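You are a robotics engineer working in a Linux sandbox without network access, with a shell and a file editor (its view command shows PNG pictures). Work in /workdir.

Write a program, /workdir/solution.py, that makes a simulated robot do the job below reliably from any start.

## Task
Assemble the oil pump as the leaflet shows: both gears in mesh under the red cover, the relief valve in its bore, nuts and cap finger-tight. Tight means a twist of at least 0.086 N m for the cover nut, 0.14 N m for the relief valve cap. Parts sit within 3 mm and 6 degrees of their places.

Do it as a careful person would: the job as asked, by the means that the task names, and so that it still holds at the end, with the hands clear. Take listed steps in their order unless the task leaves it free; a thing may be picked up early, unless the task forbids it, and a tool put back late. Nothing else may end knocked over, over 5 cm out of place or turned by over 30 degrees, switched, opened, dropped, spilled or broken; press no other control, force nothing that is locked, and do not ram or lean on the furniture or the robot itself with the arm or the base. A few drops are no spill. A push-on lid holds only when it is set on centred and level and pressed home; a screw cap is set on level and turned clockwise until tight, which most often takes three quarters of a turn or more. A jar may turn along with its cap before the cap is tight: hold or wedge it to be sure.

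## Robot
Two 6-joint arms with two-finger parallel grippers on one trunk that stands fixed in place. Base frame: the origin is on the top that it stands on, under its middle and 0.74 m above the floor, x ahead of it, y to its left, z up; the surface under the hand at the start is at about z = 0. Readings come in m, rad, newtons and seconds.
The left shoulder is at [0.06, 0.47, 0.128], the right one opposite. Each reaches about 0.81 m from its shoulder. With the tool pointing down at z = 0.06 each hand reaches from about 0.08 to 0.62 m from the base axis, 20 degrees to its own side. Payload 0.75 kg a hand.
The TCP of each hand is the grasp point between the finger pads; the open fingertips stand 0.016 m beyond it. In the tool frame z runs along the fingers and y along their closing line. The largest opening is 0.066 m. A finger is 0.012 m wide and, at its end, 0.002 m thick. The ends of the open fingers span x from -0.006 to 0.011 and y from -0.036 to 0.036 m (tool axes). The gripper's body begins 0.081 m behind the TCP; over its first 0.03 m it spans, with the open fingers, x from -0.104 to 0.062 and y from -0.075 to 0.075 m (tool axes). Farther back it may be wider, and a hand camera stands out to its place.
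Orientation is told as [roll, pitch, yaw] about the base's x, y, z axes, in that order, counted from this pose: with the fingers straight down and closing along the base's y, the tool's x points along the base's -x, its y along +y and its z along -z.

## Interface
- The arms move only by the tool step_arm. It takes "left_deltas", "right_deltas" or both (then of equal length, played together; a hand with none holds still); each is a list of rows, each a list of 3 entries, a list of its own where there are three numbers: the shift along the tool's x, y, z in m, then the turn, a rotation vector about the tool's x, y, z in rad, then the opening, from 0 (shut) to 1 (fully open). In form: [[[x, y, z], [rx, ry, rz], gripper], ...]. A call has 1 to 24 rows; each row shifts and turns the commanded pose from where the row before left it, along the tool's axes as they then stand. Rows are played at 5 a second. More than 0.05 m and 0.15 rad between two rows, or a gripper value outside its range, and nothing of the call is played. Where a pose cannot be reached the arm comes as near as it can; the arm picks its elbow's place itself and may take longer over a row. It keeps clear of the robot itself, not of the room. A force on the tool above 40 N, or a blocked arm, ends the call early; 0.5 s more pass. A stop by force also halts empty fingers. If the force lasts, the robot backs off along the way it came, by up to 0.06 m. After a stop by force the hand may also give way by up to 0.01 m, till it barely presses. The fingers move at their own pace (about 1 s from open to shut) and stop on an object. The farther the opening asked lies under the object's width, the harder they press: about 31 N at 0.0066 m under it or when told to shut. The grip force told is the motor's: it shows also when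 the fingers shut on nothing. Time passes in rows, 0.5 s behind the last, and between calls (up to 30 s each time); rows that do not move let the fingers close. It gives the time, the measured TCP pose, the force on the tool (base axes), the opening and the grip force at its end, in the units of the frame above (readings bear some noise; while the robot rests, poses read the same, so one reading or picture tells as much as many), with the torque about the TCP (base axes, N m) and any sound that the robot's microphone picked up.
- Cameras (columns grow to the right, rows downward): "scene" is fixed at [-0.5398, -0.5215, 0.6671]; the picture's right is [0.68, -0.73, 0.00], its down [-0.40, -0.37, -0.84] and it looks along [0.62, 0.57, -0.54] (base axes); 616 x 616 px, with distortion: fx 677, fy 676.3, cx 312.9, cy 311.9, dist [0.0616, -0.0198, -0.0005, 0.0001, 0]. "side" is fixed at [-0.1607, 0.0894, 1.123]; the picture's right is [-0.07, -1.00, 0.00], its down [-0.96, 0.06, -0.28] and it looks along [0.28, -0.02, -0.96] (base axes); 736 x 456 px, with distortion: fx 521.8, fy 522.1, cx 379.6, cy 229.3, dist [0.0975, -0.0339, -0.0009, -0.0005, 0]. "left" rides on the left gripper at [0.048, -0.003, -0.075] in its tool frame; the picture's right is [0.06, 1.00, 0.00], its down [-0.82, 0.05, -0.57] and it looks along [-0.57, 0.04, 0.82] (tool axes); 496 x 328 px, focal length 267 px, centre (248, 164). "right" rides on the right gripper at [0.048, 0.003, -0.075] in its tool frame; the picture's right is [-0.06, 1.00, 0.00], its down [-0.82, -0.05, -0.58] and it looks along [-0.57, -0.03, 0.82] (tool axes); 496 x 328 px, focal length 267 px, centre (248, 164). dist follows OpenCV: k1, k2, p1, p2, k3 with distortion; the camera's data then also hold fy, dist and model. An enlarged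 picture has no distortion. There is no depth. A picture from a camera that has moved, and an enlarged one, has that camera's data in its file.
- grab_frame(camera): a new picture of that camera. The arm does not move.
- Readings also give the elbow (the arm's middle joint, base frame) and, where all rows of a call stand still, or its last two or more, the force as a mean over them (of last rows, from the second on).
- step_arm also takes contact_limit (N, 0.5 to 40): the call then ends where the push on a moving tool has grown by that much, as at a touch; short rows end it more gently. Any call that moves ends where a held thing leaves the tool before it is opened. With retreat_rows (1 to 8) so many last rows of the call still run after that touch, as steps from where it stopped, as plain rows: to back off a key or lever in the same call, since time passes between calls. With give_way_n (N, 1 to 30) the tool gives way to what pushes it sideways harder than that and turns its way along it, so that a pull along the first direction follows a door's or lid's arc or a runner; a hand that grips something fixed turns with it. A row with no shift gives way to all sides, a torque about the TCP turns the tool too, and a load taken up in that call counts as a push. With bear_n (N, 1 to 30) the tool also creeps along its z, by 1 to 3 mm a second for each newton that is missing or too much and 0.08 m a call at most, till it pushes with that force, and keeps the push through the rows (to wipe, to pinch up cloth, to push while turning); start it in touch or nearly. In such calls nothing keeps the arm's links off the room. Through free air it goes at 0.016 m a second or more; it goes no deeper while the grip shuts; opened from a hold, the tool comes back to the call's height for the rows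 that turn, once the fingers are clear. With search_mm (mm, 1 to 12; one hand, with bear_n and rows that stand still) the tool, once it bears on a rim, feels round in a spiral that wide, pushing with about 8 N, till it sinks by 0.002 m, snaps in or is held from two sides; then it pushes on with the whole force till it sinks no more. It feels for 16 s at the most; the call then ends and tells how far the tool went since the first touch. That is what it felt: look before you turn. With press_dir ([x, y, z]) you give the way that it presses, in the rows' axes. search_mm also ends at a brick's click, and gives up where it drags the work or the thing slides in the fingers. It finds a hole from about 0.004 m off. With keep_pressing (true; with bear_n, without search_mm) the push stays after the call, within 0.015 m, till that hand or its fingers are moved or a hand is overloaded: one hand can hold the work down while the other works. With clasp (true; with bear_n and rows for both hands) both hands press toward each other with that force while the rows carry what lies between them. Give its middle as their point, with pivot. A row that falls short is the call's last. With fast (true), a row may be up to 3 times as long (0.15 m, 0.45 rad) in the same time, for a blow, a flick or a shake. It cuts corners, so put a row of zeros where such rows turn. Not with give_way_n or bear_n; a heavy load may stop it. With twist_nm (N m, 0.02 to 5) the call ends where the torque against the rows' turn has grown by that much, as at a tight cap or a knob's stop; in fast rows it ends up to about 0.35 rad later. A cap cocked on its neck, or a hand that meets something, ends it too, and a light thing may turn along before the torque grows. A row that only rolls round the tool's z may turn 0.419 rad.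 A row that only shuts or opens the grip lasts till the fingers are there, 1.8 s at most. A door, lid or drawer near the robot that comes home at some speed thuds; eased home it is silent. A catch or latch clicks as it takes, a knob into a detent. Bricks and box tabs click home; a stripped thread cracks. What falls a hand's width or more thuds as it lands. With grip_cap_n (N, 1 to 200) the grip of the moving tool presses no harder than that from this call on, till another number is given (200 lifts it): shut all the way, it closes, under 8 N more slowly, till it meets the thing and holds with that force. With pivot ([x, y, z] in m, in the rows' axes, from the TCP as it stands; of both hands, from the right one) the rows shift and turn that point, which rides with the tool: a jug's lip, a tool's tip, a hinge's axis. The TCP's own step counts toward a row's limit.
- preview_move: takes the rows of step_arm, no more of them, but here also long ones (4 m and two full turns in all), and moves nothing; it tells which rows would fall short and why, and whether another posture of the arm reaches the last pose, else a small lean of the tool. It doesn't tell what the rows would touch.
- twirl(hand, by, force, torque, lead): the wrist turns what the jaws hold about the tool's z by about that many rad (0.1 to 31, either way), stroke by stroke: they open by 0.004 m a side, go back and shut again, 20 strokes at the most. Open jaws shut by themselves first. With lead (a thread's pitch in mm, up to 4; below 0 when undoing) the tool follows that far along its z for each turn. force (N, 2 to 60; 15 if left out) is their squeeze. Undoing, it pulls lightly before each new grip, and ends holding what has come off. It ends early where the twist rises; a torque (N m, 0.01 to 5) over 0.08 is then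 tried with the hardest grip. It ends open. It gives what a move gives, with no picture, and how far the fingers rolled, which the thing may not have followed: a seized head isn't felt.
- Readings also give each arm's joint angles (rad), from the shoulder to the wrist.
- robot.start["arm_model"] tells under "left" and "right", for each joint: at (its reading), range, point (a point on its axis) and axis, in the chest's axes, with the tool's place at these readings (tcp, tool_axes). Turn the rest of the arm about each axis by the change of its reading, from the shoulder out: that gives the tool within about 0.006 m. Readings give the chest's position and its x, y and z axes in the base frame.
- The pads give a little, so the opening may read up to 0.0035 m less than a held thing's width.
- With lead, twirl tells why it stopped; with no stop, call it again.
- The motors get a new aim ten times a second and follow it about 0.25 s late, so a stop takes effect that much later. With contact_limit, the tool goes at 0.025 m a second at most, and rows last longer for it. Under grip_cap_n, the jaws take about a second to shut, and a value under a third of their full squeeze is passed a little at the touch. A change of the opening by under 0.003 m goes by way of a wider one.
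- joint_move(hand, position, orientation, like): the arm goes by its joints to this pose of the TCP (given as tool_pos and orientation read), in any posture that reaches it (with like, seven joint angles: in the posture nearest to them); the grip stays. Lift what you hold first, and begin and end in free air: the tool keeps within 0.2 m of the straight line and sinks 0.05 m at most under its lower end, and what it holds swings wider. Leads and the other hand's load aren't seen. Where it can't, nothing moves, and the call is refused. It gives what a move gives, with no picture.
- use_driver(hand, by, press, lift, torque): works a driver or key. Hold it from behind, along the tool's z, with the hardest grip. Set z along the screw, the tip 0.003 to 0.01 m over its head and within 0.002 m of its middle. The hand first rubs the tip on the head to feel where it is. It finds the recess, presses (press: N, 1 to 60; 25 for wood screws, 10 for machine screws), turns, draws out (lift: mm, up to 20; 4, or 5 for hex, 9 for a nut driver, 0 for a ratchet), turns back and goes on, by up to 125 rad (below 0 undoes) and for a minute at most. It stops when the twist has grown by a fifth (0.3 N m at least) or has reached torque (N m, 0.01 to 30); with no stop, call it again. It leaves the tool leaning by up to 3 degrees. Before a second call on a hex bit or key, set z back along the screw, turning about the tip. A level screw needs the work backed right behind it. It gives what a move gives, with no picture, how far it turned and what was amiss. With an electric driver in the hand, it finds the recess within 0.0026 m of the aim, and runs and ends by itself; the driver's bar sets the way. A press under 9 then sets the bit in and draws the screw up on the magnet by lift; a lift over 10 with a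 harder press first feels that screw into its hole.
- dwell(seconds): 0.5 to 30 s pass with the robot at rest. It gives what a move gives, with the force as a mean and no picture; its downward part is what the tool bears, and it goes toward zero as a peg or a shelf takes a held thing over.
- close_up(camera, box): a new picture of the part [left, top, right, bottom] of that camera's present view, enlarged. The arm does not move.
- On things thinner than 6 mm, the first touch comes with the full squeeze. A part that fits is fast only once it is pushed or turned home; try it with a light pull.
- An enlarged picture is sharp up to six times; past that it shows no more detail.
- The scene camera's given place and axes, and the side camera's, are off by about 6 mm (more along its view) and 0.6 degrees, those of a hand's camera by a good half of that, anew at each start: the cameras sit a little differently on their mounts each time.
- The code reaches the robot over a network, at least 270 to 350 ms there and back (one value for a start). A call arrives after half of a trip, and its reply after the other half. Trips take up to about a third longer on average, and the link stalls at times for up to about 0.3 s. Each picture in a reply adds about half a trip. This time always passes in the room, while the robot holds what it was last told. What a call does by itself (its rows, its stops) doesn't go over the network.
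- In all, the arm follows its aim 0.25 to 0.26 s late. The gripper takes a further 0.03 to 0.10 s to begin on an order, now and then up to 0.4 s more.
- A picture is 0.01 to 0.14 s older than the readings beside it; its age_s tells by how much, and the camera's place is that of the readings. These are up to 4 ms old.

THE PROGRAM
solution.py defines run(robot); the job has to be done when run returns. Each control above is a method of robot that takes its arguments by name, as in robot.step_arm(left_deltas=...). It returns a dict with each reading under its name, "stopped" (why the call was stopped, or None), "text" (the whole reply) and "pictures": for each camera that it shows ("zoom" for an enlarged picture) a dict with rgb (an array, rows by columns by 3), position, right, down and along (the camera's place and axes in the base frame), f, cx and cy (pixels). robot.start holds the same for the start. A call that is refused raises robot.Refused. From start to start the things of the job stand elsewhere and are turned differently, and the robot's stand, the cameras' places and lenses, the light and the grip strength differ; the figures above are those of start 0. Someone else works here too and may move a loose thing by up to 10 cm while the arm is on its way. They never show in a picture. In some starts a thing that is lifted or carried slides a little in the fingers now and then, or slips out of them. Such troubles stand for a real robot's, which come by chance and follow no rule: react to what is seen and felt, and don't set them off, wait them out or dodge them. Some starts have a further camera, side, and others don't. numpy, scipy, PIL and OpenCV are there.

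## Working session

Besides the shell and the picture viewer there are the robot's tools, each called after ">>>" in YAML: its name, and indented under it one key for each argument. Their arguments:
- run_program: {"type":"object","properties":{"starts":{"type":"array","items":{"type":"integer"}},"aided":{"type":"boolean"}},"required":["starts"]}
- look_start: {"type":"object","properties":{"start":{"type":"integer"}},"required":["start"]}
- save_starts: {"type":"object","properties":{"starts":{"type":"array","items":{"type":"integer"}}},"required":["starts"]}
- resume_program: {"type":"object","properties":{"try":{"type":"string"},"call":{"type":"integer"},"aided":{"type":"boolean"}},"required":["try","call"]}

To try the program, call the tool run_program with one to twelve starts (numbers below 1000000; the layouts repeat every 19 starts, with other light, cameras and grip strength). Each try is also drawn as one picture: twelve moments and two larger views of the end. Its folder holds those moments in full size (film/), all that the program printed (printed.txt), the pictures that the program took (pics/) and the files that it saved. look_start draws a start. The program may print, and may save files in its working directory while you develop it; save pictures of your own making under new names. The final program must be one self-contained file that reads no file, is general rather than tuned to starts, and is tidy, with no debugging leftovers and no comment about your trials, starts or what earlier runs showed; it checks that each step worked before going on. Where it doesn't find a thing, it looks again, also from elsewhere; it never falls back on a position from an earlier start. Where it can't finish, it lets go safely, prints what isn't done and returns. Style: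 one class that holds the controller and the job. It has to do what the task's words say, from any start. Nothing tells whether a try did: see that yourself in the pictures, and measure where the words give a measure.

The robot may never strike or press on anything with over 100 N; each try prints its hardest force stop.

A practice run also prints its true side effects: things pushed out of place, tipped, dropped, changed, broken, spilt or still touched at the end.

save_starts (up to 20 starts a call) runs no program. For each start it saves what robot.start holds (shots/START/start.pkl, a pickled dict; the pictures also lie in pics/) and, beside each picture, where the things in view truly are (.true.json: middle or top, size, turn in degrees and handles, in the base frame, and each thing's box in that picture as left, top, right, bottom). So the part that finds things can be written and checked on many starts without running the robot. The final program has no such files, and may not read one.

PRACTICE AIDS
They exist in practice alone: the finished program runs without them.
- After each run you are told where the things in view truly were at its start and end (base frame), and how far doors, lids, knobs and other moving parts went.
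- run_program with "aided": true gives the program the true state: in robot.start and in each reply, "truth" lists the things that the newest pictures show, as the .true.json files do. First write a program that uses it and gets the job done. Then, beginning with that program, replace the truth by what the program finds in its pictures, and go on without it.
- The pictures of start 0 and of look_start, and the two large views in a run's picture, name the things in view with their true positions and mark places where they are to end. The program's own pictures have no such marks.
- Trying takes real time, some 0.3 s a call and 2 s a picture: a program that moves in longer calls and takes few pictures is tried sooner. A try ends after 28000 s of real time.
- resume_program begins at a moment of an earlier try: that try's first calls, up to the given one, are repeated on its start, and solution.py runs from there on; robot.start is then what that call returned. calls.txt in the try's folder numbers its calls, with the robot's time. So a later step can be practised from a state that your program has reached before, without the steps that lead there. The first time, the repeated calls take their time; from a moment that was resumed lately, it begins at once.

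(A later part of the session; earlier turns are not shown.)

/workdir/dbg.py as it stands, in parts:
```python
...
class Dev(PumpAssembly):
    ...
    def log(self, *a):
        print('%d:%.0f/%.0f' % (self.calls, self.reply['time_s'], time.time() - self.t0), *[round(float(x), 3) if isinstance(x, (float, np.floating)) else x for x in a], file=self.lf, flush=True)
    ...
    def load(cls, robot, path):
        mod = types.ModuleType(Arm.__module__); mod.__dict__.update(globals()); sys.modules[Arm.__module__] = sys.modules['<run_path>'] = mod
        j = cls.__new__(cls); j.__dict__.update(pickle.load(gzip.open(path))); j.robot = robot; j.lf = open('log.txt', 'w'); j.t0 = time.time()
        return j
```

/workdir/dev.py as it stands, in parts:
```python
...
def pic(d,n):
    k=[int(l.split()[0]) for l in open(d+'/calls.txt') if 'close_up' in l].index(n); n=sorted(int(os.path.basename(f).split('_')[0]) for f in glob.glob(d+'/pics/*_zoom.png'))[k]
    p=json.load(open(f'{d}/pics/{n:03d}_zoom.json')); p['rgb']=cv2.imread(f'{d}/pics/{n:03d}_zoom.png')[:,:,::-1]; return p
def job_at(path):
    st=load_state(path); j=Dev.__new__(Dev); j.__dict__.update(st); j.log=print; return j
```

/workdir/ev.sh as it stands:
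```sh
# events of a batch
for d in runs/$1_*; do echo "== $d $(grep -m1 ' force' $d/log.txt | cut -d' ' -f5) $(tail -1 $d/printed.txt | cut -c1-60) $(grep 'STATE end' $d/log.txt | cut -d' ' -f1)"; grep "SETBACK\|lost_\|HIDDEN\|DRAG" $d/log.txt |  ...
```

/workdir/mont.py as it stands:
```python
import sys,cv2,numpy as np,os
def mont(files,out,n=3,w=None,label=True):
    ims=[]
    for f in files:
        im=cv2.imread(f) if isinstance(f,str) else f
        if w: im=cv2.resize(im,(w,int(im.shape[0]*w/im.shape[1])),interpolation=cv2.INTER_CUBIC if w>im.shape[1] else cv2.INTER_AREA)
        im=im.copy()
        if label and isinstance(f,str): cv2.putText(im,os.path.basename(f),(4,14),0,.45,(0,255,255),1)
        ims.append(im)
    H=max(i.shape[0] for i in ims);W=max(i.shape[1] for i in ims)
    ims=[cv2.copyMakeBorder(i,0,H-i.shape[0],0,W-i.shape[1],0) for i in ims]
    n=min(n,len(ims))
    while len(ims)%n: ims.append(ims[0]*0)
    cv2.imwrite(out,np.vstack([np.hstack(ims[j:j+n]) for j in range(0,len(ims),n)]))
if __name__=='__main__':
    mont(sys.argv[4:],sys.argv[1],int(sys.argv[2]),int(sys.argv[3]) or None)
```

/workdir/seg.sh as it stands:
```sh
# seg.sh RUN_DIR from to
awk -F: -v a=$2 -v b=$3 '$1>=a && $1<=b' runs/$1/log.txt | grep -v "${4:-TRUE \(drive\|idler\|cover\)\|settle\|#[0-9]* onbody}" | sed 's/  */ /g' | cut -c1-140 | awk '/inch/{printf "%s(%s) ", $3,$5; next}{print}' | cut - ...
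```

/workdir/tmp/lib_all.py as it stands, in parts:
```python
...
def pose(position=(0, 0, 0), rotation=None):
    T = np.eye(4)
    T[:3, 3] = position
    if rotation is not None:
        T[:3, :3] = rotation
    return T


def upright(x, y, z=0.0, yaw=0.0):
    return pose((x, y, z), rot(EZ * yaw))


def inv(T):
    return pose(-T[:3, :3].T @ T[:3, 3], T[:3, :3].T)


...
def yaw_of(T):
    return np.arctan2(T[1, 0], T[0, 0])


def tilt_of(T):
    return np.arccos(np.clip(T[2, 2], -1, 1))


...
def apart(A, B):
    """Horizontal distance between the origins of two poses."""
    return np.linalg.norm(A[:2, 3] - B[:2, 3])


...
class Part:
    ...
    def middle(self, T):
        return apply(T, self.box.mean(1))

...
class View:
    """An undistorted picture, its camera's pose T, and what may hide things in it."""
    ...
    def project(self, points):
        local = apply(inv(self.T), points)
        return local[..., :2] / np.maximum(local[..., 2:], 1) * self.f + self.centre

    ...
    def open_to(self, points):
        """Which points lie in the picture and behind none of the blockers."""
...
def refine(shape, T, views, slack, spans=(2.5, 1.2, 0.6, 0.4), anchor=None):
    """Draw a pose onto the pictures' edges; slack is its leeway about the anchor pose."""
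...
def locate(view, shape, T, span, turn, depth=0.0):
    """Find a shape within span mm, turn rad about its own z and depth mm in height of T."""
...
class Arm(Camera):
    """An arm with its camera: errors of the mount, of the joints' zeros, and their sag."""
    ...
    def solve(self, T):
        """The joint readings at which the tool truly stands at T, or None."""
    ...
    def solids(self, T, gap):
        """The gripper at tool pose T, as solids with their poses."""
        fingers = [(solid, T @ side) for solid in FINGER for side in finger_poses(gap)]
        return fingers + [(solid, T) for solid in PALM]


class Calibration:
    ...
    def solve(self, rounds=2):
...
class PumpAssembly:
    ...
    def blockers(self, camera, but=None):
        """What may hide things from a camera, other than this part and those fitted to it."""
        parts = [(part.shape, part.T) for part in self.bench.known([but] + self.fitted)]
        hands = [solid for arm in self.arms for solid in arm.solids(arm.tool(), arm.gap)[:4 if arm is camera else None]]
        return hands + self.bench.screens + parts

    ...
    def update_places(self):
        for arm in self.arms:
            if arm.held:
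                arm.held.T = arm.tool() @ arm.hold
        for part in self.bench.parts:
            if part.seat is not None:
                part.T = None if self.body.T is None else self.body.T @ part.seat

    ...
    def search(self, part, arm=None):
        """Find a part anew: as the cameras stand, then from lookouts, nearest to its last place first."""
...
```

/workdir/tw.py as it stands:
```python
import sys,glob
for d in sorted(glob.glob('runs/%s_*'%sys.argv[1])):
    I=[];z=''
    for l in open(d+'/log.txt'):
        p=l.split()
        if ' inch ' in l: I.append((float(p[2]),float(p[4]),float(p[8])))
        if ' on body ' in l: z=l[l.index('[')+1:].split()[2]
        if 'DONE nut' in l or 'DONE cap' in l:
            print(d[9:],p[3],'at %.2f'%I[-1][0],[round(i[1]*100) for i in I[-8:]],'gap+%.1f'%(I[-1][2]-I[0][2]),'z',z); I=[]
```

```bash
cd /workdir; sh ev.sh 026 6; grep -h WALL runs/026_*/log.txt | cut -d' ' -f3- | paste - - ; python3 tw.py 026
```

```text
== runs/026_start0 30.6 finished 583:1017/1508
87:183/319 #38 lost_idler share 0.011 468 T [ 78.8  221.34  -0.26] yaw 21.1 tilt 2.0 lm 7
109:228/430 SETBACK the idler was not where it had been
== runs/026_start1 32.6 finished 745:1231/1780
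47:98/205 DRAG right [  47.68 -258.01    0.  ] 148.746
== runs/026_start14 32.9 finished 592:1007/1435
== runs/026_start16 20.1 finished 667:1141/1652
106:226/449 SETBACK the right arm was stopped: stopped in row 10 (right hand): the held thing left the tool; the command
== runs/026_start17 27.7 Setback('no hand can take the spring') 546:951/1413
118:256/381 SETBACK the idler has left the fingers
120:260/384 SETBACK the left arm was stopped: stopped in row 5 (left hand): the arm was blocked (upper arm on something 
122:264/387 SETBACK the left arm was stopped: stopped in row 5 (left hand): the arm was blocked (upper arm on something 
124:267/390 SETBACK the left arm was stopped: stopped in row 5 (left hand): the arm was blocked (upper arm on something 
223:442/588 SETBACK the right arm was stopped: stopped in row 10 (right hand): the held thing left the tool; the command
529:930/1283 #134 lost_spring share 0.074 353 T [71.52 50.32 -2.74] yaw -1.8 tilt 1.4 lm 5
== runs/026_start18 30.1 finished 589:1094/1472
== runs/026_start20 32.4 Setback('no hand can turn the nut') 265:517/767
265:517/731 SETBACK no hand can turn the nut
265:517/734 SETBACK no hand can turn the nut
265:517/737 SETBACK no hand can turn the nut
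265:517/740 SETBACK no hand can turn the nut
265:517/742 SETBACK no hand can turn the nut
265:517/745 SETBACK no hand can turn the nut
== runs/026_start22 23.8 finished 622:1060/1478
119:228/385 SETBACK the right arm has no clear way
== runs/026_start27 33.4 finished 734:1221/1729
== runs/026_start31 33.5 finished 557:991/1371
== runs/026_start33 21.1 Setback('the spring was not where it had been') 612:1098/1441
474:787/1158 SETBACK the spring is not on its seat
477:794/1164 SETBACK the right arm was stopped: stopped in row 7 (right hand): the force on the tool passed its limit at
485:823/1189 #126 lost_spring share 0.352 347 T [164.42 -89.92  10.73] yaw 88.4 tilt 4.1 lm 15
491:823/1197 SETBACK the spring was not where it had been
496:847/1211 #128 lost_spring share 0.547 192 T [139.22 -72.46  12.58] yaw 172.8 tilt 106.9 lm None
502:847/1220 SETBACK the spring was not where it had been
== runs/026_start34 31.7 finished 588:1039/1442
left True 0.249	right False 0.719
left True 0.239	right False 0.605
left True 0.267	right False 0.703
left False 0.782	right True 0.248
left True 0.285	right False 0.717
left True 0.29	right True 0.594
left True 0.269	right True 0.552
left True 0.251	right True 0.557
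left False 0.762	right True 0.272
left True 0.244	right False 0.634
left True 0.31	right False 0.742
left True 0.272	right True 0.513
start0 nut at -0.64 [6, 5, 5, 7, 10, 10, 19, 25] gap+0.0 z 0.65
start0 nut at -0.33 [7, 12, 7, 9, 1, 9, 27, 27] gap+0.0 z 0.61
start0 cap at -0.10 [4, 14, 11, 9, 16, 16, 25, 25] gap+0.0 z -0.55
start1 nut at -0.33 [2, 7, 9, 9, 3, 12, 12, 27] gap+0.0 z -0.79
start1 nut at -0.21 [-3, 5, 8, -2, 7, 7, 17, 25] gap+0.0 z 0.3
start1 cap at -0.02 [5, 8, 12, 3, 11, 21, 21, 29] gap+0.0 z -0.84
start14 nut at -0.74 [-4, 2, 0, -2, 7, 16, 19, 23] gap+0.1 z 1.49
start14 nut at -0.57 [5, -3, -1, 8, 9, 14, 14, 23] gap+0.1 z 0.44
start14 cap at -0.20 [6, 0, -4, 6, 9, 15, 26, 30] gap+0.0 z -0.92
start16 nut at -0.49 [11, 5, 8, 4, 7, 11, 22, 24] gap+0.0 z -0.53
start16 nut at -0.57 [7, 6, 5, 7, 7, 10, 12, 25] gap+0.0 z 0.01
start16 cap at 0.16 [8, 13, 15, 9, 19, 23, 21, 22] gap+0.0 z -0.67
start17 nut at -0.07 [12, 11, 5, 12, 10, 14, 15, 19] gap+0.0 z 0.65
start17 nut at -0.59 [5, 2, -1, 2, 8, 12, 19, 21] gap+0.0 z 0.72
start18 nut at -0.35 [5, 4, 9, 4, 8, 16, 15, 20] gap+0.1 z 1.16
start18 nut at -0.59 [11, 5, 0, 13, 15, 15, 16, 28] gap+0.1 z 0.85
start18 cap at -0.06 [2, 7, 6, 16, 15, 20, 23, 26] gap+0.0 z -1.58
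start22 nut at -0.32 [4, 4, 4, 3, 6, 12, 18, 24] gap+0.0 z 0.34
start22 nut at -0.45 [2, 9, 1, -1, 6, 9, 25, 26] gap+0.0 z 0.57
start22 cap at 0.20 [5, 3, 9, 16, 14, 19, 24, 25] gap+0.0 z -0.45
start27 nut at -3.67 [2, 4, 3, 1, 2, 12, 16, 23] gap+0.0 z 1.25
start27 nut at -0.53 [4, 3, 7, 0, 5, 10, 18, 23] gap+0.0 z 0.39
start27 cap at -0.13 [1, 4, 5, 9, 16, 16, 24, 24] gap+0.0 z -0.77
start31 nut at -0.37 [-2, 2, 4, 2, 7, 15, 20, 21] gap+0.0 z 0.6
start31 nut at -0.29 [5, 5, 3, 9, 10, 17, 18, 26] gap+0.0 z 0.78
start31 cap at 0.07 [6, 2, 4, 15, 16, 21, 24, 29] gap+0.0 z -1.12
start33 nut at -0.67 [3, 0, 1, 4, 4, 12, 16, 20] gap+0.1 z 1.42
start33 nut at -0.62 [2, 6, 0, 0, 6, 17, 14, 20] gap+0.0 z 0.39
start34 nut at -0.70 [8, 4, 9, 6, 7, 11, 22, 32] gap+0.2 z 0.19
start34 nut at -0.17 [11, -2, 6, 10, 3, 13, 12, 23] gap+0.0 z 0.92
start34 cap at 0.13 [7, 5, 7, 10, 22, 19, 19, 27] gap+0.0 z -0.8
```

```bash
cd /workdir && sh seg.sh 026_start17 112 135 'TRUE \(drive\|cover\|body\|nut\|cap\|plunger\)\|settle' 50; echo; grep "TRUE spring" runs/026_start17/log.txt | head; echo; sh seg.sh 026_start33 464 492 'TRUE \(drive\|cover\|idler\|nut\|cap\|plunger\)' 50; ls runs/026_start33/*spring*
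```

```text
112:248/373 #43 look_idler share 0.8 500 T [160. 280.08 0.19] yaw 14.8 tilt 0.0 lm 7
116:254/378 gap 12.2 force 27.9
117:254/379 hold change [ 0.24 0.49 -0.19 -0.07 0.08 0.04] gap 12.2
117:254/379 #44 held_idler share 0.767 400 T [160.28 280.54 0.38] yaw 14.8 tilt 0.1 lm None
118:256/381 SETBACK the idler has left the fingers
120:260/384 SETBACK the left arm was stopped: stopped in row 5 (left hand): the arm was blocked (upper arm on something outside); the comman
122:264/387 SETBACK the left arm was stopped: stopped in row 5 (left hand): the arm was blocked (upper arm on something outside); the comman
124:267/390 SETBACK the left arm was stopped: stopped in row 5 (left hand): the arm was blocked (upper arm on something outside); the comman
127:272/395 PLAN idler inf None None True
127:272/398 PLAN idler 40.68 left 26.0 False
129:278/402 travel left 4 [169.17 268.13 134.16] [-0.32 0.33 -1.37 0.03 0.33 -0.29]
130:278/403 TRUE idler [156. 285. 0.] 40.0 0
130:278/404 #45 look_idler share 0.786 458 T [159.6 281.29 0.04] yaw 3.2 tilt 0.0 lm 10
132:281/408 #46 look_idler share 0.798 456 T [159.79 281. -0.06] yaw 3.3 tilt 0.0 lm 10
135:286/412 gap 12.2 force 27.8

1:0/2     TRUE spring [81. 51.  0.] -156.0 0
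227:447/593     TRUE spring [48. -4. -2.] -22.0 90

464:775/1140 lower [ -0.33 0.12 -19.28 0.33 -0.09 0.27] [0.1, 2.7, 3.7]
465:776/1142 lower [ 2.41 -0.59 -14.63 -0.04 0.06 -0.47] [1.6, 0.4, 4.7]
466:778/1144 lower [ 0.45 0.84 -9.2 0.15 0.02 -0.15] [0.1, 1.8, 4.4]
467:779/1147 lower [-0.32 0.6 -4.12 0.14 -0. -0.04] [0.7, 0.7, 4.8]
468:781/1149 lower [ 0.86 0.04 -1.69 -0.08 0.22 -0.37] [3.2, 0.7, 7.9]
469:782/1152 lower [-0.31 -1.05 -1.78 -0.25 0.1 -0.21] [-4.7, -10.6, 2.4]
469:782/1152 SHORT spring 0.785
473:787/1157 TRUE body [ 133.06 -118.55 0. ] -72.0 0
473:787/1157 TRUE spring [ 181. -102. 48.] 152.0 0
473:787/1157 #123 look_body share 0.799 636 T [ 133.57 -116.55 -0.03] yaw -72.5 tilt 0.0 lm 14
474:787/1158 on body [-0.19 -0.05 -4.02 -0.11 -1.31 10.73] 0.53
474:787/1158 #124 onbody_spring share 0.53 198 T [ 181.15 -101.34 43.95] yaw 103.2 tilt 1.3 lm None
474:787/1158 SETBACK the spring is not on its seat
474:787/1159 PLAN spring 10.333 right 0.0 True
475:791/1160 travel right 4 [ 178.58 -100.13 135.56] [-1.39 -0.19 -2.4 -0.16 0.09 0.31]
476:791/1161 #125 look_spring share 0.904 345 T [170.18 -92.85 0. ] yaw 90.2 tilt 0.0 lm 15
477:794/1164 SETBACK the right arm was stopped: stopped in row 7 (right hand): the force on the tool passed its limit at 58 N (the readings 
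480:799/1167 PLAN spring inf None None True
480:799/1169 PLAN spring inf None None False
480:799/1177 PLAN spring 111.671 left 68.0 False
482:815/1184 travel right 4 [ 330. -470. 170.] [ 0.75 -1.22 3.28 0.1 -0.68 0.81]
484:823/1188 travel left 4 [180.79 -52.6 71.9 ] [ 0.63 -0.65 1.58 -0.07 0.49 0.21]
485:823/1189 TRUE body [ 134.06 -116.55 0. ] -72.0 0
485:823/1189 TRUE spring [ 181. -100. 48.] 153.0 0
485:823/1189 #126 lost_spring share 0.352 347 T [164.42 -89.92 10.73] yaw 88.4 tilt 4.1 lm 15
485:823/1189 SEARCH spring
491:823/1197 #127 found_spring share 0.642 212 T [173.73 -48.77 5.01] yaw 174.6 tilt 86.9 lm None
491:823/1197 found by scene [0.42 0.64 0.81 2.29]
491:823/1197 SETBACK the spring was not where it had been
491:823/1197 PLAN spring inf None None True
491:823/1198 PLAN spring 113.811 right 50.0 False
runs/026_start33/v006_found_spring.jpg
runs/026_start33/v022_look_spring.jpg
runs/026_start33/v115_look_spring.jpg
runs/026_start33/v116_look_spring.jpg
runs/026_start33/v117_held_spring.jpg
runs/026_start33/v118_held_spring.jpg
runs/026_start33/v119_held_spring.jpg
runs/026_start33/v121_held_spring.jpg
runs/026_start33/v124_onbody_spring.jpg
runs/026_start33/v125_look_spring.jpg
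runs/026_start33/v126_lost_spring.jpg
runs/026_start33/v127_found_spring.jpg
runs/026_start33/v128_lost_spring.jpg
runs/026_start33/v129_found_spring.jpg
runs/026_start33/v130_lost_spring.jpg
runs/026_start33/v131_found_spring.jpg
runs/026_start33/v132_lost_spring.jpg
runs/026_start33/v133_found_spring.jpg
runs/026_start33/v134_lost_spring.jpg
runs/026_start33/v135_found_spring.jpg
runs/026_start33/v136_lost_spring.jpg
runs/026_start33/v137_found_spring.jpg
runs/026_start33/v138_lost_spring.jpg
runs/026_start33/v139_found_spring.jpg
runs/026_start33/v140_lost_spring.jpg
runs/026_start33/v141_found_spring.jpg
runs/026_start33/v142_lost_spring.jpg
runs/026_start33/v143_found_spring.jpg
runs/026_start33/v144_lost_spring.jpg
runs/026_start33/v145_found_spring.jpg
runs/026_start33/v146_lost_spring.jpg
runs/026_start33/v147_found_spring.jpg
runs/026_start33/v148_lost_spring.jpg
runs/026_start33/v149_found_spring.jpg
```

```bash
cd /workdir && cat > t21.py <<'E'
from dev import *
F=[]
for d in sorted(glob.glob('runs/026_*')):
    for side,n in ((1,'left'),(-1,'right')):
        rgb,f,c,T,tool=pickle.load(open(d+f'/wall_{n}.pkl','rb'))
        v=View(dict(rgb=rgb,f=f,cx=c[0]+.5,cy=c[1]+.5),T,Arm.solids(None,tool,66)[:4]); im=rgb[:,:,::-1].copy()
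        for a,b in((200,450),(-30,60)):
            P=np.array([(60+x,side*(470+y),0) for x in range(120,200,15) for y in range(a,b,20)],float)
            for u,w in v.project(P[v.open_to(P)]).astype(int): cv2.circle(im,(u,w),2,(0,0,255),-1)
        F.append(f'tmp/{d[14:]}_{n}.png'); cv2.imwrite(F[-1],im)
os.system('python3 mont.py tmp/m.png 6 260 '+' '.join(F))
E
python3 t21.py
```

```text
(no output)
```

View /workdir/tmp/m.png

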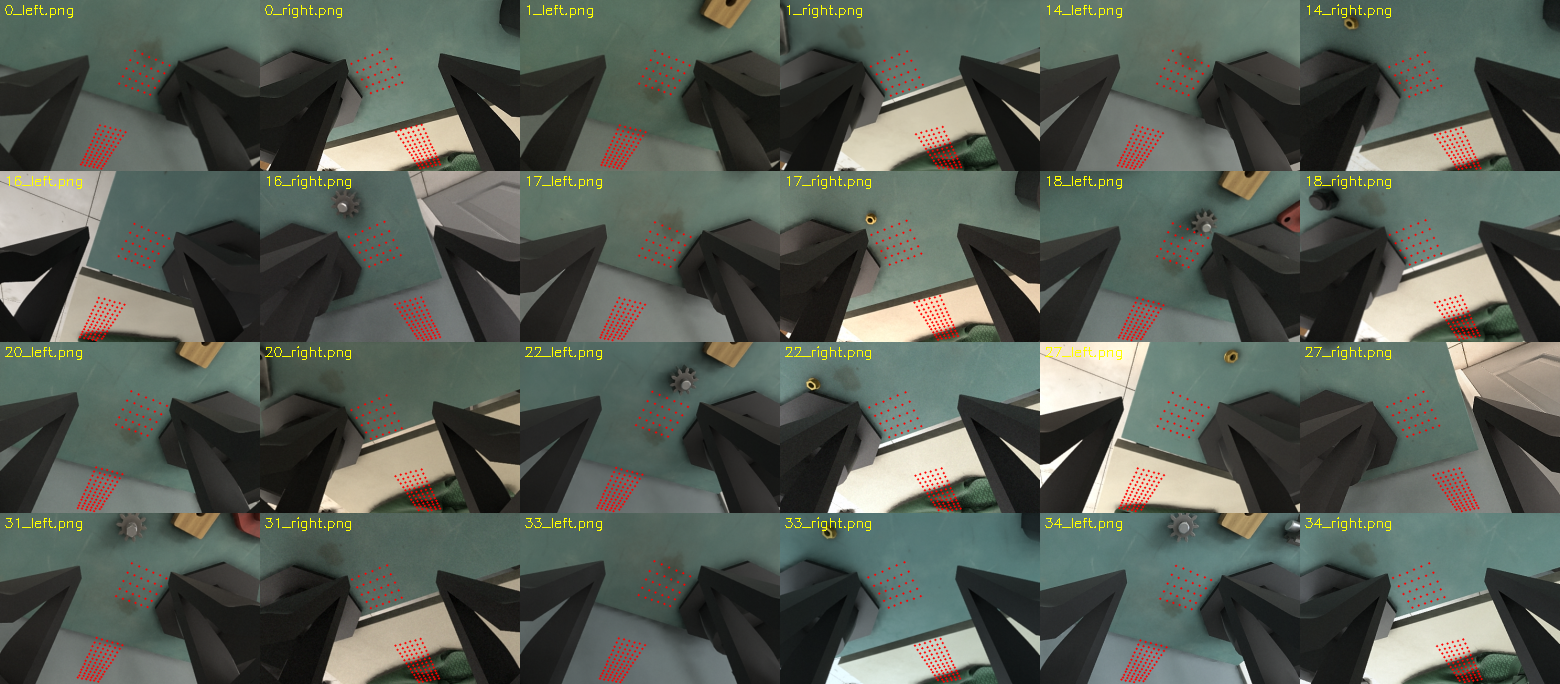

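```bash
cd /workdir && grep -h "onbody_" runs/02[46]_*/log.txt | awk '{print $3, $5}' | sort | awk '{a[$1]=a[$1]" "$2; n[$1]++} END{for(k in a) print k, n[k], substr(a[k],1,80)}'; grep -h -B1 "onbody_\(spring\|plunger\)" runs/02[46]_*/log.txt | grep "on body" | sed 's/.*\[//; s/\]//' | awk '{printf "%s/%s ", $3, $7}'; echo; grep -h "look_\|held_" runs/02[46]_*/log.txt | awk '{print $3, $5}' | sort | awk '{a[$1]=a[$1]" "$2; n[$1]++} END{for(k in a) print k, n[k], substr(a[k],1,60)}' | sort; sh seg.sh 026_start22 110 124 'TRUE\|settle'; python3 mont.py tmp/m.png 4 400 runs/026_start33/v124_onbody_spring.jpg runs/026_start33/v125_look_spring.jpg runs/026_start0/*onbody_spring.jpg runs/026_start1/*onbody_spring.jpg runs/026_start{33,0,1,14}/*onbody_plunger.jpg
```

```text
onbody_drive 24  0.644 0.698 0.699 0.747 0.752 0.756 0.756 0.756 0.765 0.768 0.779 0.782 0.785 0
onbody_spring 21  0.53 0.581 0.62 0.651 0.659 0.682 0.69 0.693 0.709 0.714 0.72 0.721 0.728 0.745
onbody_cap 174  0.733 0.747 0.747 0.749 0.751 0.757 0.761 0.763 0.766 0.768 0.77 0.773 0.78 0.7
onbody_nut 482  0.713 0.723 0.724 0.724 0.729 0.732 0.735 0.74 0.741 0.749 0.752 0.753 0.754 0.
onbody_plunger 22  0.598 0.615 0.624 0.638 0.648 0.655 0.655 0.668 0.668 0.67 0.681 0.684 0.685 0.
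onbody_idler 24  0.7 0.717 0.73 0.738 0.747 0.752 0.754 0.754 0.757 0.768 0.778 0.78 0.782 0.788
onbody_cover 23  0.85 0.863 0.875 0.899 0.899 0.9 0.907 0.907 0.92 0.929 0.93 0.93 0.93 0.934 0.
-3.17/0.668 0.17/0.693 -3.88/0.668 -2.93/0.866 -1.81/0.638 0.54/0.682 -1.32/0.687 0.35/0.62 3.07/0.713 -0.25/0.69 1.76/0.714 0.76/0.745 -0.12/0.648 0.54/0.651 1.64/0.709 0.83/0.833 -3.88/0.684 2.78/0.755 -0.49/0.767 1.3/0.659 2.57/0.817 -1.05/0.784 -2.02/0.624 1.47/0.72 -1.75/0.598 0.58/0.758 0.08/0.655 0.72/0.581 -0.78/0.685 -1.67/0.8 2.17/0.655 -4.17/0.762 -1.99/0.817 -1.51/0.615 1.36/0.709 -1.19/0.67 -1.65/0.714 -1.65/0.732 2./0.728 -1.28/0.71 -4.02/0.53 0.53/0.681 0.5/0.721 
held_cap 90  0.406 0.653 0.66 0.684 0.688 0.69 0.696 0.727 0.729 0.731 0
held_cover 121  0.82 0.822 0.824 0.832 0.833 0.839 0.842 0.843 0.847 0.849 
held_drive 125  0.334 0.419 0.429 0.563 0.565 0.577 0.587 0.615 0.616 0.618
held_idler 128  0.615 0.645 0.658 0.667 0.676 0.679 0.684 0.685 0.687 0.688
held_nut 198  0.687 0.712 0.722 0.722 0.727 0.73 0.733 0.739 0.748 0.752 
held_plunger 98  0.71 0.714 0.722 0.727 0.732 0.735 0.743 0.746 0.752 0.752 
held_spring 90  0.66 0.66 0.667 0.678 0.679 0.679 0.686 0.689 0.692 0.692 0
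look_body 738  0.688 0.696 0.701 0.705 0.711 0.712 0.719 0.722 0.722 0.728
look_cap 81  0.689 0.772 0.773 0.795 0.8 0.803 0.807 0.807 0.81 0.812 0.
look_cover 115  0.785 0.792 0.805 0.828 0.837 0.841 0.846 0.851 0.852 0.854
look_drive 110  0.608 0.629 0.632 0.641 0.644 0.644 0.65 0.659 0.66 0.66 0.
look_idler 114  0.697 0.704 0.705 0.706 0.711 0.715 0.718 0.723 0.724 0.728
look_nut 182  0.783 0.798 0.812 0.816 0.822 0.823 0.824 0.834 0.834 0.837
look_plunger 104  0.731 0.752 0.76 0.787 0.803 0.804 0.805 0.807 0.81 0.81 0.
look_spring 85  0.626 0.689 0.689 0.706 0.719 0.72 0.749 0.75 0.755 0.759 0
113:221/363 #46 look_idler share 0.791 536 T [158.53 42.39 -0.29] yaw -60.4 tilt 0.0 lm 11
116:226/367 gap 12.3 force 23.8
117:226/368 hold change [ 0.33 -0.26 0.23 0.55 0.18 0.04] gap 12.3
117:226/368 #47 held_idler share 0.777 439 T [158.63 41.98 -0.52] yaw -60.4 tilt 0.6 lm None
119:228/371 hold change [ 0.23 0.1 -0.29 -0.09 0.04 -0.12] gap 12.3
119:228/371 #48 held_idler share 0.786 440 T [158.08 41.59 25.94] yaw -60.5 tilt 0.6 lm None
119:228/385 SETBACK the right arm has no clear way
120:244/403 travel right 4 [ 88.36 -182.29 114.31] [-1.73 -0.64 1.06 0.34 0.18 -0.19]
121:244/405 hold change [ 0.07 0.29 0.05 -0.34 -0.07 -0.36] gap 12.3
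121:244/405 #49 held_idler share 0.772 438 T [ 88.06 -179.78 59.77] yaw -167.2 tilt 0.5 lm None
122:244/406 #50 look_body share 0.818 565 T [ 100.8 -189.38 0.14] yaw 148.0 tilt 0.0 lm 6
124:247/410 hold change [-0.03 0.24 0.07 -0.34 0.11 -0.39] gap 12.3
124:247/410 #51 held_idler share 0.742 438 T [ 85.88 -180.59 38.62] yaw -167.0 tilt 0.2 lm None
```

View /workdir/tmp/m.png

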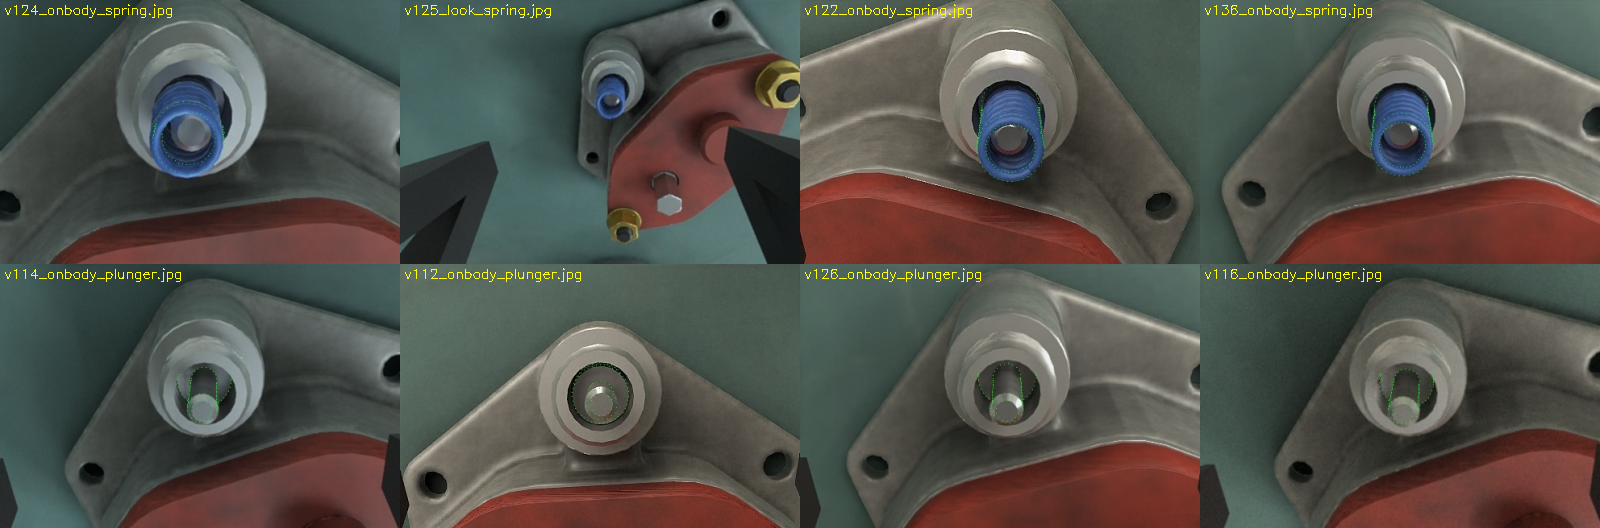

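```bash
cd /workdir && cat > t22.py <<'E'
from dev import *
import re
res={}
for d in sorted(glob.glob('runs/02[46]_*')):
    for l in open(d+'/log.txt'):
        m=re.match(r'(\d+):.* STATE DONE (spring|plunger|idler|drive)',l)
        if not m: continue
        n=int(m[1]); j=job_at(f'{d}/state_{n}.pkl.gz'); part=j.fitted.pop(); j.body.shape.riders=j.body.shape.riders[:-1]
        try: p=pic(d,n)
        except Exception as e: print(d,n,e); continue
        arm=min(j.arms,key=lambda a:np.linalg.norm(a.eye(a.q)[:3,3]-np.array(p['position'])*1000))
        j.update_places(); view=View(p,arm.eye(arm.q),j.blockers(arm,part))
        guess=locate(view,part.shape,part.T,7,12/part.shape.reach); o=[guess.share]; guess=guess.T
        for aside,up,tl in((.3,3,.02),(1,2,.03),(1.5,2,.04)):
            eye,leeway=view.T[:3,3],np.array([aside,aside,up]); ray=(part.middle(guess)-eye)/leeway
            depth=ray@((part.middle(part.T)-part.middle(guess))/leeway)/(ray@ray)
            ma=refine(part.shape,pose(ray*leeway*depth)@guess,[view],[*leeway,tl,tl,1],(1.2,.6,.4,.3),upright(*part.T[:3,3],yaw_of(guess)))
            f=inv(j.body.T)@ma.T; o+=[ma.share,apart(f,part.seat),(f-part.seat)[2,3],tilt_of(f)]
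        res.setdefault(m[2],[]).append(o)
for k,v in res.items(): print(k,len(v),'\n',np.min(v,0),'\n',np.median(v,0),'\n',np.max(v,0))
E
python3 t22.py; grep -B1 "held_\(cap\|drive\) share 0\.[1-4]" runs/02[46]_*/log.txt | cut -c1-150
```

```text
drive 24 
 [ 0.67  0.64  0.03 -0.21  0.    0.67  0.05 -0.25  0.    0.67  0.05 -0.25  0.  ] 
 [0.78 0.78 0.3  0.83 0.01 0.78 0.4  0.72 0.01 0.78 0.41 0.72 0.01] 
 [0.89 0.88 0.76 1.76 0.01 0.89 1.1  1.93 0.02 0.89 1.12 1.96 0.02]
idler 24 
 [ 0.72  0.7   0.02 -0.54  0.    0.7   0.03 -0.6   0.    0.71  0.04 -0.65  0.  ] 
 [0.78 0.78 0.26 0.04 0.   0.78 0.41 0.18 0.01 0.78 0.42 0.2  0.01] 
 [0.84 0.83 0.46 1.12 0.01 0.84 0.89 1.41 0.02 0.85 0.93 1.46 0.02]
plunger 22 
 [ 0.64  0.6   0.02 -4.19  0.    0.67  0.33 -3.61  0.    0.68  0.33 -3.61  0.  ] 
 [ 0.8   0.7   0.39 -0.92  0.01  0.77  1.31  2.59  0.01  0.79  1.41  2.69  0.01] 
 [0.88 0.83 0.66 2.99 0.02 0.89 1.9  4.14 0.02 0.89 2.05 4.44 0.02]
spring 20 
 [ 0.65  0.59  0.07 -2.92  0.    0.65  0.12 -2.47  0.    0.66  0.08 -2.06  0.01] 
 [ 0.75  0.73  0.37  0.28  0.02  0.74  0.74  0.28  0.02  0.75  0.81 -0.01  0.03] 
 [0.84 0.88 0.87 2.67 0.04 0.89 1.49 2.45 0.05 0.86 2.04 2.41 0.06]
runs/026_start16/log.txt-64:143/309 hold change [ 0.66 -0.1   0.27  0.81  0.15  1.27] gap 13.0
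runs/026_start16/log.txt:64:143/309 #33 held_drive share 0.419 520 T [  26.52 -138.88   23.71] yaw 176.6 tilt 1.2 lm None
--
runs/026_start16/log.txt-66:153/327 hold change [ 2.26  0.12  1.    0.65  0.82 -2.84] gap 10.5
runs/026_start16/log.txt:66:153/327 #34 held_drive share 0.429 448 T [166.31 -60.29  58.36] yaw -108.0 tilt 0.9 lm None
--
runs/026_start16/log.txt-70:162/356 hold change [ 2.82  0.13 -0.12 -0.5   4.31 -3.89] gap 10.5
runs/026_start16/log.txt:70:162/356 #36 held_drive share 0.334 455 T [168.2  -59.95  39.37] yaw -106.5 tilt 4.5 lm None
--
runs/026_start22/log.txt-533:906/1262 hold change [-1.27 -0.34  6.05 -0.01  3.78 -0.62] gap 26.4
runs/026_start22/log.txt:533:906/1262 #141 held_cap share 0.406 318 T [232.96  25.75  -6.77] yaw 19.8 tilt 3.8 lm None
```

```bash
cd /workdir && sh seg.sh 026_start16 55 84 'TRUE \(idler\|cover\|body\|nut\|cap\|plunger\)' 40; sh seg.sh 026_start22 528 540 'TRUE \(idler\|cover\|body\|nut\|plunger\)'; python3 mont.py tmp/m.png 4 400 runs/026_start16/v03[1-9]_held_drive.jpg runs/026_start22/v14[12]_held_cap.jpg
```

```text
56:134/287 travel right 4 [ 29.91 -133.42 129.9 ] [ 1.11 0.36 -0.16 -0.07 0.15 0.04]
57:134/288 #30 look_drive share 0.859 610 T [ 26.98 -135.05 0.23] yaw 177.5 tilt 0.0 lm 8
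58:136/289 settle 1 [ 0.38 0.43 -0.3 0.1 -0.18 -0.21]
59:136/290 #31 look_drive share 0.81 579 T [ 27.04 -135.44 0.32] yaw 177.6 tilt 0.0 lm 8
60:139/292 settle 1 [ 0.5 0.33 -0.42 -0.12 -0.02 -0.15]
61:140/293 gap 12.4 force 20.1
62:140/295 TRUE drive [ 28. -131. 0.] -3.0 0
62:140/295 hold change [ 1.28 0.2 -0.83 -0.59 0.5 -0.32] gap 12.4
62:140/295 #32 held_drive share 0.829 463 T [ 26.4 -136.58 1.16] yaw 177.9 tilt 0.8 lm None
64:143/298 TRUE drive [ 28. -132. 0.] -4.0 1
64:143/309 hold change [ 0.66 -0.1 0.27 0.81 0.15 1.27] gap 13.0
64:143/309 #33 held_drive share 0.419 520 T [ 26.52 -138.88 23.71] yaw 176.6 tilt 1.2 lm None
65:153/320 travel right 4 [162.28 -55.54 114.52] [-0.2 0.73 1.52 0.4 -0.22 0. ]
66:153/321 TRUE drive [166. -54. 34.] 81.0 2
66:153/327 hold change [ 2.26 0.12 1. 0.65 0.82 -2.84] gap 10.5
66:153/327 #34 held_drive share 0.429 448 T [166.31 -60.29 58.36] yaw -108.0 tilt 0.9 lm None
67:153/334 TRUE drive [166. -54. 31.] 81.0 2
67:153/334 #35 look_body share 0.82 740 T [147.52 -55.39 1.33] yaw 174.5 tilt 0.0 lm 6
69:162/338 settle 2 [-1. 0.79 0.95 0.18 0.19 -0.09]
70:162/339 TRUE drive [166. -52. 17.] 79.0 1
70:162/356 hold change [ 2.82 0.13 -0.12 -0.5 4.31 -3.89] gap 10.5
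70:162/356 #36 held_drive share 0.334 455 T [168.2 -59.95 39.37] yaw -106.5 tilt 4.5 lm None
71:162/363 TRUE drive [166. -51. 19.] 79.0 1
71:162/363 #37 look_body share 0.795 743 T [148.02 -55.95 -1.11] yaw 175.0 tilt 0.0 lm 6
75:175/371 settle 3 [-0.01 0.53 0.25 -0.08 -0.01 0.04]
76:176/373 lower [ 0.35 -0.65 -24.48 -0.38 -0.11 0.13] [1.0, -0.3, 12.4]
77:178/374 lower [ 0.32 -1.09 -24.14 -0.53 -0.15 0.11] [1.2, 0.3, 14.9]
77:178/374 SHORT drive 23.137
79:179/377 TRUE drive [165. -51. 17.] 76.0 1
79:179/385 hold change [ 1.59 -1.03 20.44 -0.9 -0.24 -6.24] gap 10.5
79:179/385 #38 held_drive share 0.737 571 T [165.02 -55.31 18.43] yaw -103.5 tilt 0.5 lm None
80:179/393 TRUE drive [165. -50. 19.] 76.0 1
80:179/393 #39 look_body share 0.794 777 T [147.69 -54.7 -0.96] yaw 175.5 tilt 0.0 lm 11
84:192/402 settle 3 [ 0.25 -0.47 0.54 -0.04 -0.08 -0.07]
531:905/1257 settle 3 [-0.62 -1.08 -4.46 -0.61 0.09 0.11]
532:906/1258 gap 26.4 force 23.9
533:906/1259 TRUE cap [235. 27. 0.] -42.0 0
533:906/1262 hold change [-1.27 -0.34 6.05 -0.01 3.78 -0.62] gap 26.4
533:906/1262 #141 held_cap share 0.406 318 T [232.96 25.75 -6.77] yaw 19.8 tilt 3.8 lm None
535:911/1267 TRUE cap [230. 27. 25.] -42.0 0
535:911/1270 hold change [ 1.05 -1.23 -4.99 -1.37 -4.34 0.36] gap 26.4
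535:911/1270 #142 held_cap share 0.66 324 T [227.5 26.43 22.99] yaw 19.3 tilt 1.4 lm None
536:921/1279 travel right 4 [ 72.75 -232.04 140.48] [-2.07 0.6 0.66 0.35 0.25 -0.32]
537:921/1279 TRUE cap [ 73. -235. 103.] -169.0 2
537:921/1279 hold change [ 0.45 -0.72 -0.18 1.29 0.79 0.19] gap 26.4
537:921/1279 #143 held_cap share 0.855 311 T [ 75.35 -235.73 103.68] yaw -108.5 tilt 2.0 lm None
538:921/1281 #144 look_body share 0.824 148 T [ 100.13 -192.39 -0. ] yaw 146.3 tilt 0.0 lm 15
539:924/1282 settle 1 [-1.4 -0.05 -0.6 -0.22 0.13 0.18]
540:924/1283 TRUE cap [ 73. -233. 83.] -170.0 1
540:924/1283 hold change [ 0.02 -0.09 -0.04 0.13 0. 0.34] gap 26.4
540:924/1283 #145 held_cap share 0.86 308 T [ 73.93 -233.82 82.63] yaw -109.2 tilt 0.4 lm None
```

View /workdir/tmp/m.png

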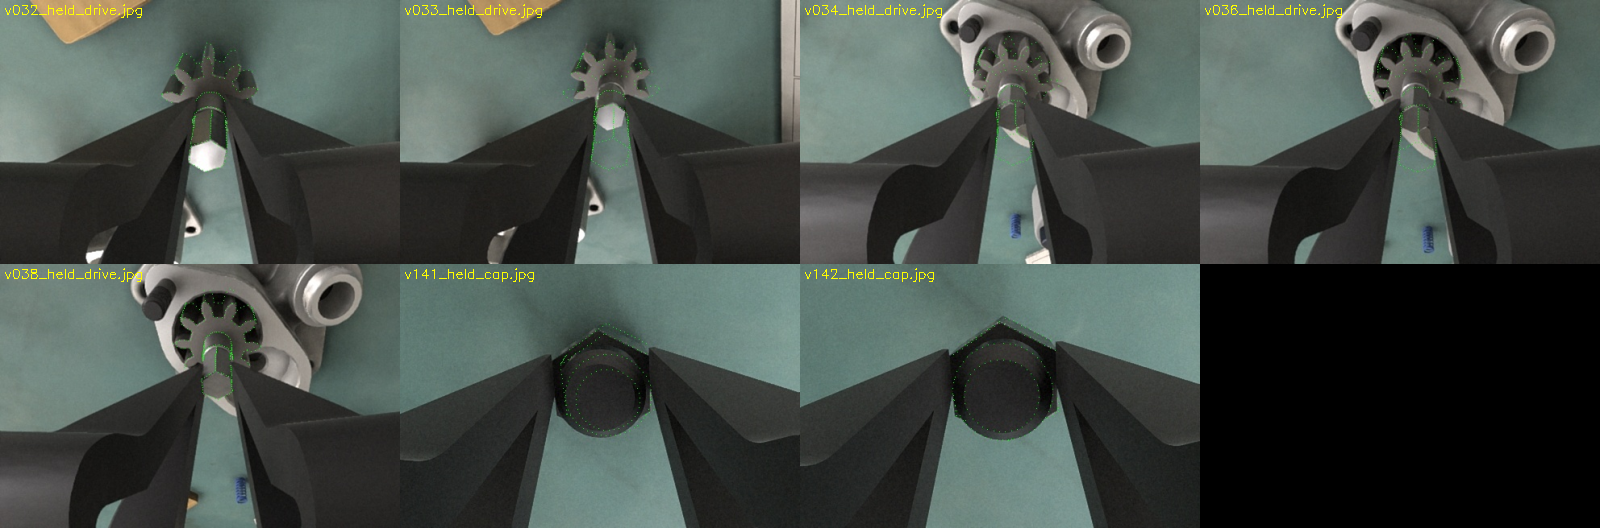

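```bash
cd /workdir && cat > t23.py <<'E'
from dev import *
import re
# last settle before each grasp / regrip
R=[]
for d in sorted(glob.glob('runs/%s_*'%sys.argv[1])):
    last_=None
    for l in open(d+'/log.txt'):
        if ' settle ' in l: last_=[int(l.split()[2])]+[float(x) for x in l[l.index('[')+1:l.index(']')].split()]
        if re.search(r'\d gap \S+ force| regrip ',l): 
            R.append(last_)
            if abs(last_[3])>1.6 or np.hypot(*last_[1:3])>1.5: print(d,l.split(':')[0],last_)
R=np.array(R); print(len(R),np.bincount(R[:,0].astype(int)),R.std(0),np.percentile(abs(R),99,axis=0))
E
python3 t23.py 026; cat > t24.py <<'E'
from dev import *
import re
d=sys.argv[1]; j=job_at(max(glob.glob(d+'/state_*'),key=lambda f:int(re.findall(r'_(\d+)\.pkl',f)[0])))
for m in j.moves:
    if float(sys.argv[2])<=m[1]<=float(sys.argv[3]):
        a=[a for a in j.arms if a.name==m[0]][0]
        print(round(m[1]),'asked',(m[3]-m[2])*1e3,'short',(m[3]-m[4])*1e3,'cmd-q',((m[5]-m[4])*1e3)[1:3],'tq',m[8][1:3])
E
python3 t24.py runs/026_start22 893 906
```

```text
runs/026_start0 239 [3, -0.08, -0.19, -2.25, -0.08, 0.04, -0.16]
runs/026_start17 219 [3, -0.76, -1.52, 0.9, -0.03, 0.05, 0.36]
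runs/026_start17 238 [3, -1.98, 0.16, 2.42, 0.24, -0.0, 0.0]
runs/026_start18 411 [3, -0.33, 1.23, -2.2, 0.31, 0.03, -0.2]
runs/026_start22 60 [3, -0.18, -0.83, -1.94, -0.03, 0.07, 0.1]
runs/026_start22 499 [3, -0.71, -0.58, -2.24, -0.21, -0.02, 0.12]
runs/026_start22 532 [3, -0.62, -1.08, -4.46, -0.61, 0.09, 0.11]
runs/026_start27 90 [3, -0.7, -0.48, -1.65, -0.34, 0.21, -0.06]
runs/026_start27 299 [3, -0.32, -0.56, 1.64, -0.36, -0.02, -0.27]
runs/026_start27 337 [3, 0.47, 0.54, -1.91, 0.05, 0.02, 0.14]
runs/026_start27 377 [3, 0.13, -2.05, 1.54, -0.25, -0.03, 0.14]
runs/026_start27 425 [3, 0.66, -2.31, 2.16, -0.47, -0.25, 0.14]
runs/026_start27 632 [3, -1.12, -2.39, 1.44, -0.41, -0.0, -0.14]
runs/026_start31 205 [3, 0.71, -1.95, 1.5, -0.37, -0.23, -0.19]
runs/026_start31 216 [3, -0.15, 0.62, -1.83, 0.21, 0.12, 0.06]
370 [112 108  70  80] [1.12 0.39 0.43 0.71 0.16 0.18 0.33] [3.   1.04 1.65 2.21 0.46 0.55 1.01]
893 asked [ -147.44   786.46  -921.55  -245.67   -26.05 -2205.56] short [-4.24 -2.13  4.13 -2.39  4.18  5.48] cmd-q [-6.22 -4.87] tq [7.53 3.72]
895 asked [-17.58  55.75  46.01 -11.56 -96.38  15.34] short [-4.34 -2.82  2.94 -0.76 -0.37 -3.69] cmd-q [-7.79  7.93] tq [7.68 3.62]
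897 asked [-4.34 -2.82  2.94 -0.76 -0.37 -3.69] short [-2.71  9.21 -1.38 -1.03  4.16 -2.76] cmd-q [-46.53   4.65] tq [7.68 3.62]
898 asked [-2.71  9.21 -1.38 -1.03  4.16 -2.76] short [-1.49 -3.34  2.06 -1.28 -0.61 -1.38] cmd-q [-7.92 -4.97] tq [7.68 3.62]
900 asked [-12.14  37.37  15.52  -7.35 -55.43   4.15] short [-1.98 -3.83  3.72  0.92 -1.19 -2.77] cmd-q [-9.66  9.52] tq [7.79 3.54]
902 asked [-1.98 -3.83  3.72  0.92 -1.19 -2.77] short [-1.11  2.8   3.71 -0.88  0.51 -1.18] cmd-q [-51.44  10.81] tq [7.79 3.54]
903 asked [-1.11  2.8   3.71 -0.88  0.51 -1.18] short [-0.03 -3.7  -5.04 -0.91  7.29  5.41] cmd-q [-10.46   3.36] tq [7.79 3.54]
905 asked [-0.03 -3.7  -5.04 -0.91  7.29  5.41] short [ 1.02  8.36  0.27 -0.85  1.85 -0.96] cmd-q [-45.46  -5.48] tq [7.79 3.54]
```

```bash
cd /workdir && cat > t25.py <<'E'
import pickle,glob,numpy as np
from scipy.optimize import minimize
np.set_printoptions(precision=2,suppress=True,linewidth=170)
S=[]
for d in sorted(glob.glob('runs/02[46]_*')):
    M=pickle.load(open(d+'/moves.pkl','rb'))
    t={int(l.split()[0]):float(l.split()[1]) for l in open(d+'/calls.txt')}
    low=np.array([t[int(l.split(':')[0])] for l in open(d+'/log.txt') if ' lower ' in l and abs(float(l[l.index('[')+1:].split()[2]))<16]+[0])
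    for n in('left','right'): S.append([m for m in M if m[0]==n and abs(low-m[1]).min()>.3])
def data(j):
    D=[]
    for M in S:
        r=[]
        for m in M:
            _,t,q0,aim,q,cmd,way,mov,tq,held=m
            if mov[j] and (abs(q[j]-q0[j])>5e-4): r.append((t,(cmd-q)[j]*1e3,way[j],tq[j],(aim-q)[j]*1e3,(aim-q0)[j]*1e3,np.abs(aim-q0)[:3].max()))
        D.append(np.array(r))
    return D
def feat(r): 
    w=r[:,2]; small=np.exp(-abs(r[:,5])/15)
    return np.c_[1+0*w,r[:,3],w,w*abs(r[:,3]),w*small]
if __name__=='__main__':
  for j in range(6):
    D=data(j); A=np.vstack([feat(r) for r in D]); y=np.concatenate([r[:,1] for r in D]); al=np.vstack(D); sm=al[:,6]<.1
    x=np.linalg.lstsq(A,y,rcond=None)[0]
    X=np.array([x+np.linalg.solve(feat(r).T@feat(r)+np.eye(5)*2,feat(r).T@(r[:,1]-feat(r)@x)) for r in D if len(r)>80])
    e=np.concatenate([r[:,1]-feat(r)@xx for r,xx in zip([r for r in D if len(r)>80],X)])
    print(j,len(y),'now rms %.2f (small %.2f)'%(al[:,4].std(),al[sm,4].std()),'global %.2f'%(A@x-y).std(),'per-arm %.2f'%e.std(),x,X.std(0))
E
python3 t25.py
```

```text
0 2891 now rms 3.41 (small 2.67) global 4.49 per-arm 4.47 [ 0.2   0.    2.84  0.   -0.28] [2.5  0.   1.09 0.   1.29]
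1 3249 now rms 4.89 (small 3.91) global 5.22 per-arm 4.49 [-1.72 -3.23  7.94  1.71 -0.81] [3.34 0.77 2.14 0.35 0.94]
2 3650 now rms 5.04 (small 4.38) global 6.45 per-arm 5.51 [ 2.94 -2.53  7.29  0.15 -1.39] [3.01 1.61 1.41 0.52 1.34]
3 2466 now rms 2.66 (small 2.51) global 3.14 per-arm 2.71 [ 0.18 -8.73  2.04  2.18 -0.79] [2.7  0.92 0.5  0.43 0.58]
4 3615 now rms 4.00 (small 3.88) global 5.38 per-arm 4.29 [-1.18 -1.87  4.12 -0.7  -0.5 ] [3.46 2.37 0.64 1.03 1.11]
5 2633 now rms 4.97 (small 4.48) global 9.47 per-arm 8.45 [ 1.66 -0.    4.73  0.   -1.69] [6.94 0.   1.61 0.   2.03]
```

```bash
cd /workdir && cat > t26.py <<'E'
from t25 import *
for j in (1,2,4):
    D=[r for r in data(j) if len(r)]; F=[feat(r)[:,:4] for r in D]; x0=np.linalg.lstsq(np.vstack(F),np.concatenate([r[:,1] for r in D]),rcond=None)[0]
    def run(p,out=False):
        P0=np.exp(p[:4])**2; Q=np.diag(np.exp(p[4:])**2); E=[]
        for r,f in zip(D,F):
            x=x0.copy(); P=np.diag(P0)
            for a,y,s,tq in zip(f,r[:,1],r[:,6],r[:,3]):
                e=y-a@x; Pa=P@a; k=Pa/(a@Pa+1); x=x+k*e; P=P-np.outer(k,Pa)+Q
                if s<.1: E.append((e,tq))
        E=np.array(E); return E if out else np.sqrt((E[:,0]**2).mean())
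    r=minimize(run,np.log([1,.3,.7,.1,.1,.02,.1,.02]),method='Powell',options=dict(maxfev=350)); E=run(r.x,True); al=np.vstack(D); al=al[al[:,6]<.1]; hi=E[:,1]>np.percentile(E[:,1],80)
    print(j,'kalman',r.fun,E[hi,0].std(),'now',al[:,4].std(),al[hi,4].std(),np.exp(r.x),x0)
E
timeout 500 python3 t26.py
```

```text
1 kalman 3.318450494182589 4.0908679905929715 now 3.9127282886251202 4.8585165290939205 [0.   0.1  0.17 0.   0.52 0.02 0.03 0.  ] [-1.84 -3.21  7.87  1.67]
2 kalman 4.225816732250936 6.709231622432191 now 4.375021110812712 6.861562896972046 [1.42e+00 7.84e+11 6.00e-01 9.72e-02 4.08e-01 6.11e-02 9.56e-21 9.66e-14] [ 2.98 -2.53  6.75  0.17]
4 kalman 3.786721890067512 4.60914875866603 now 3.8783243301594874 4.676360583660571 [0.31 0.   0.   0.   0.25 0.4  0.02 0.05] [-1.19 -1.87  3.97 -0.63]
```

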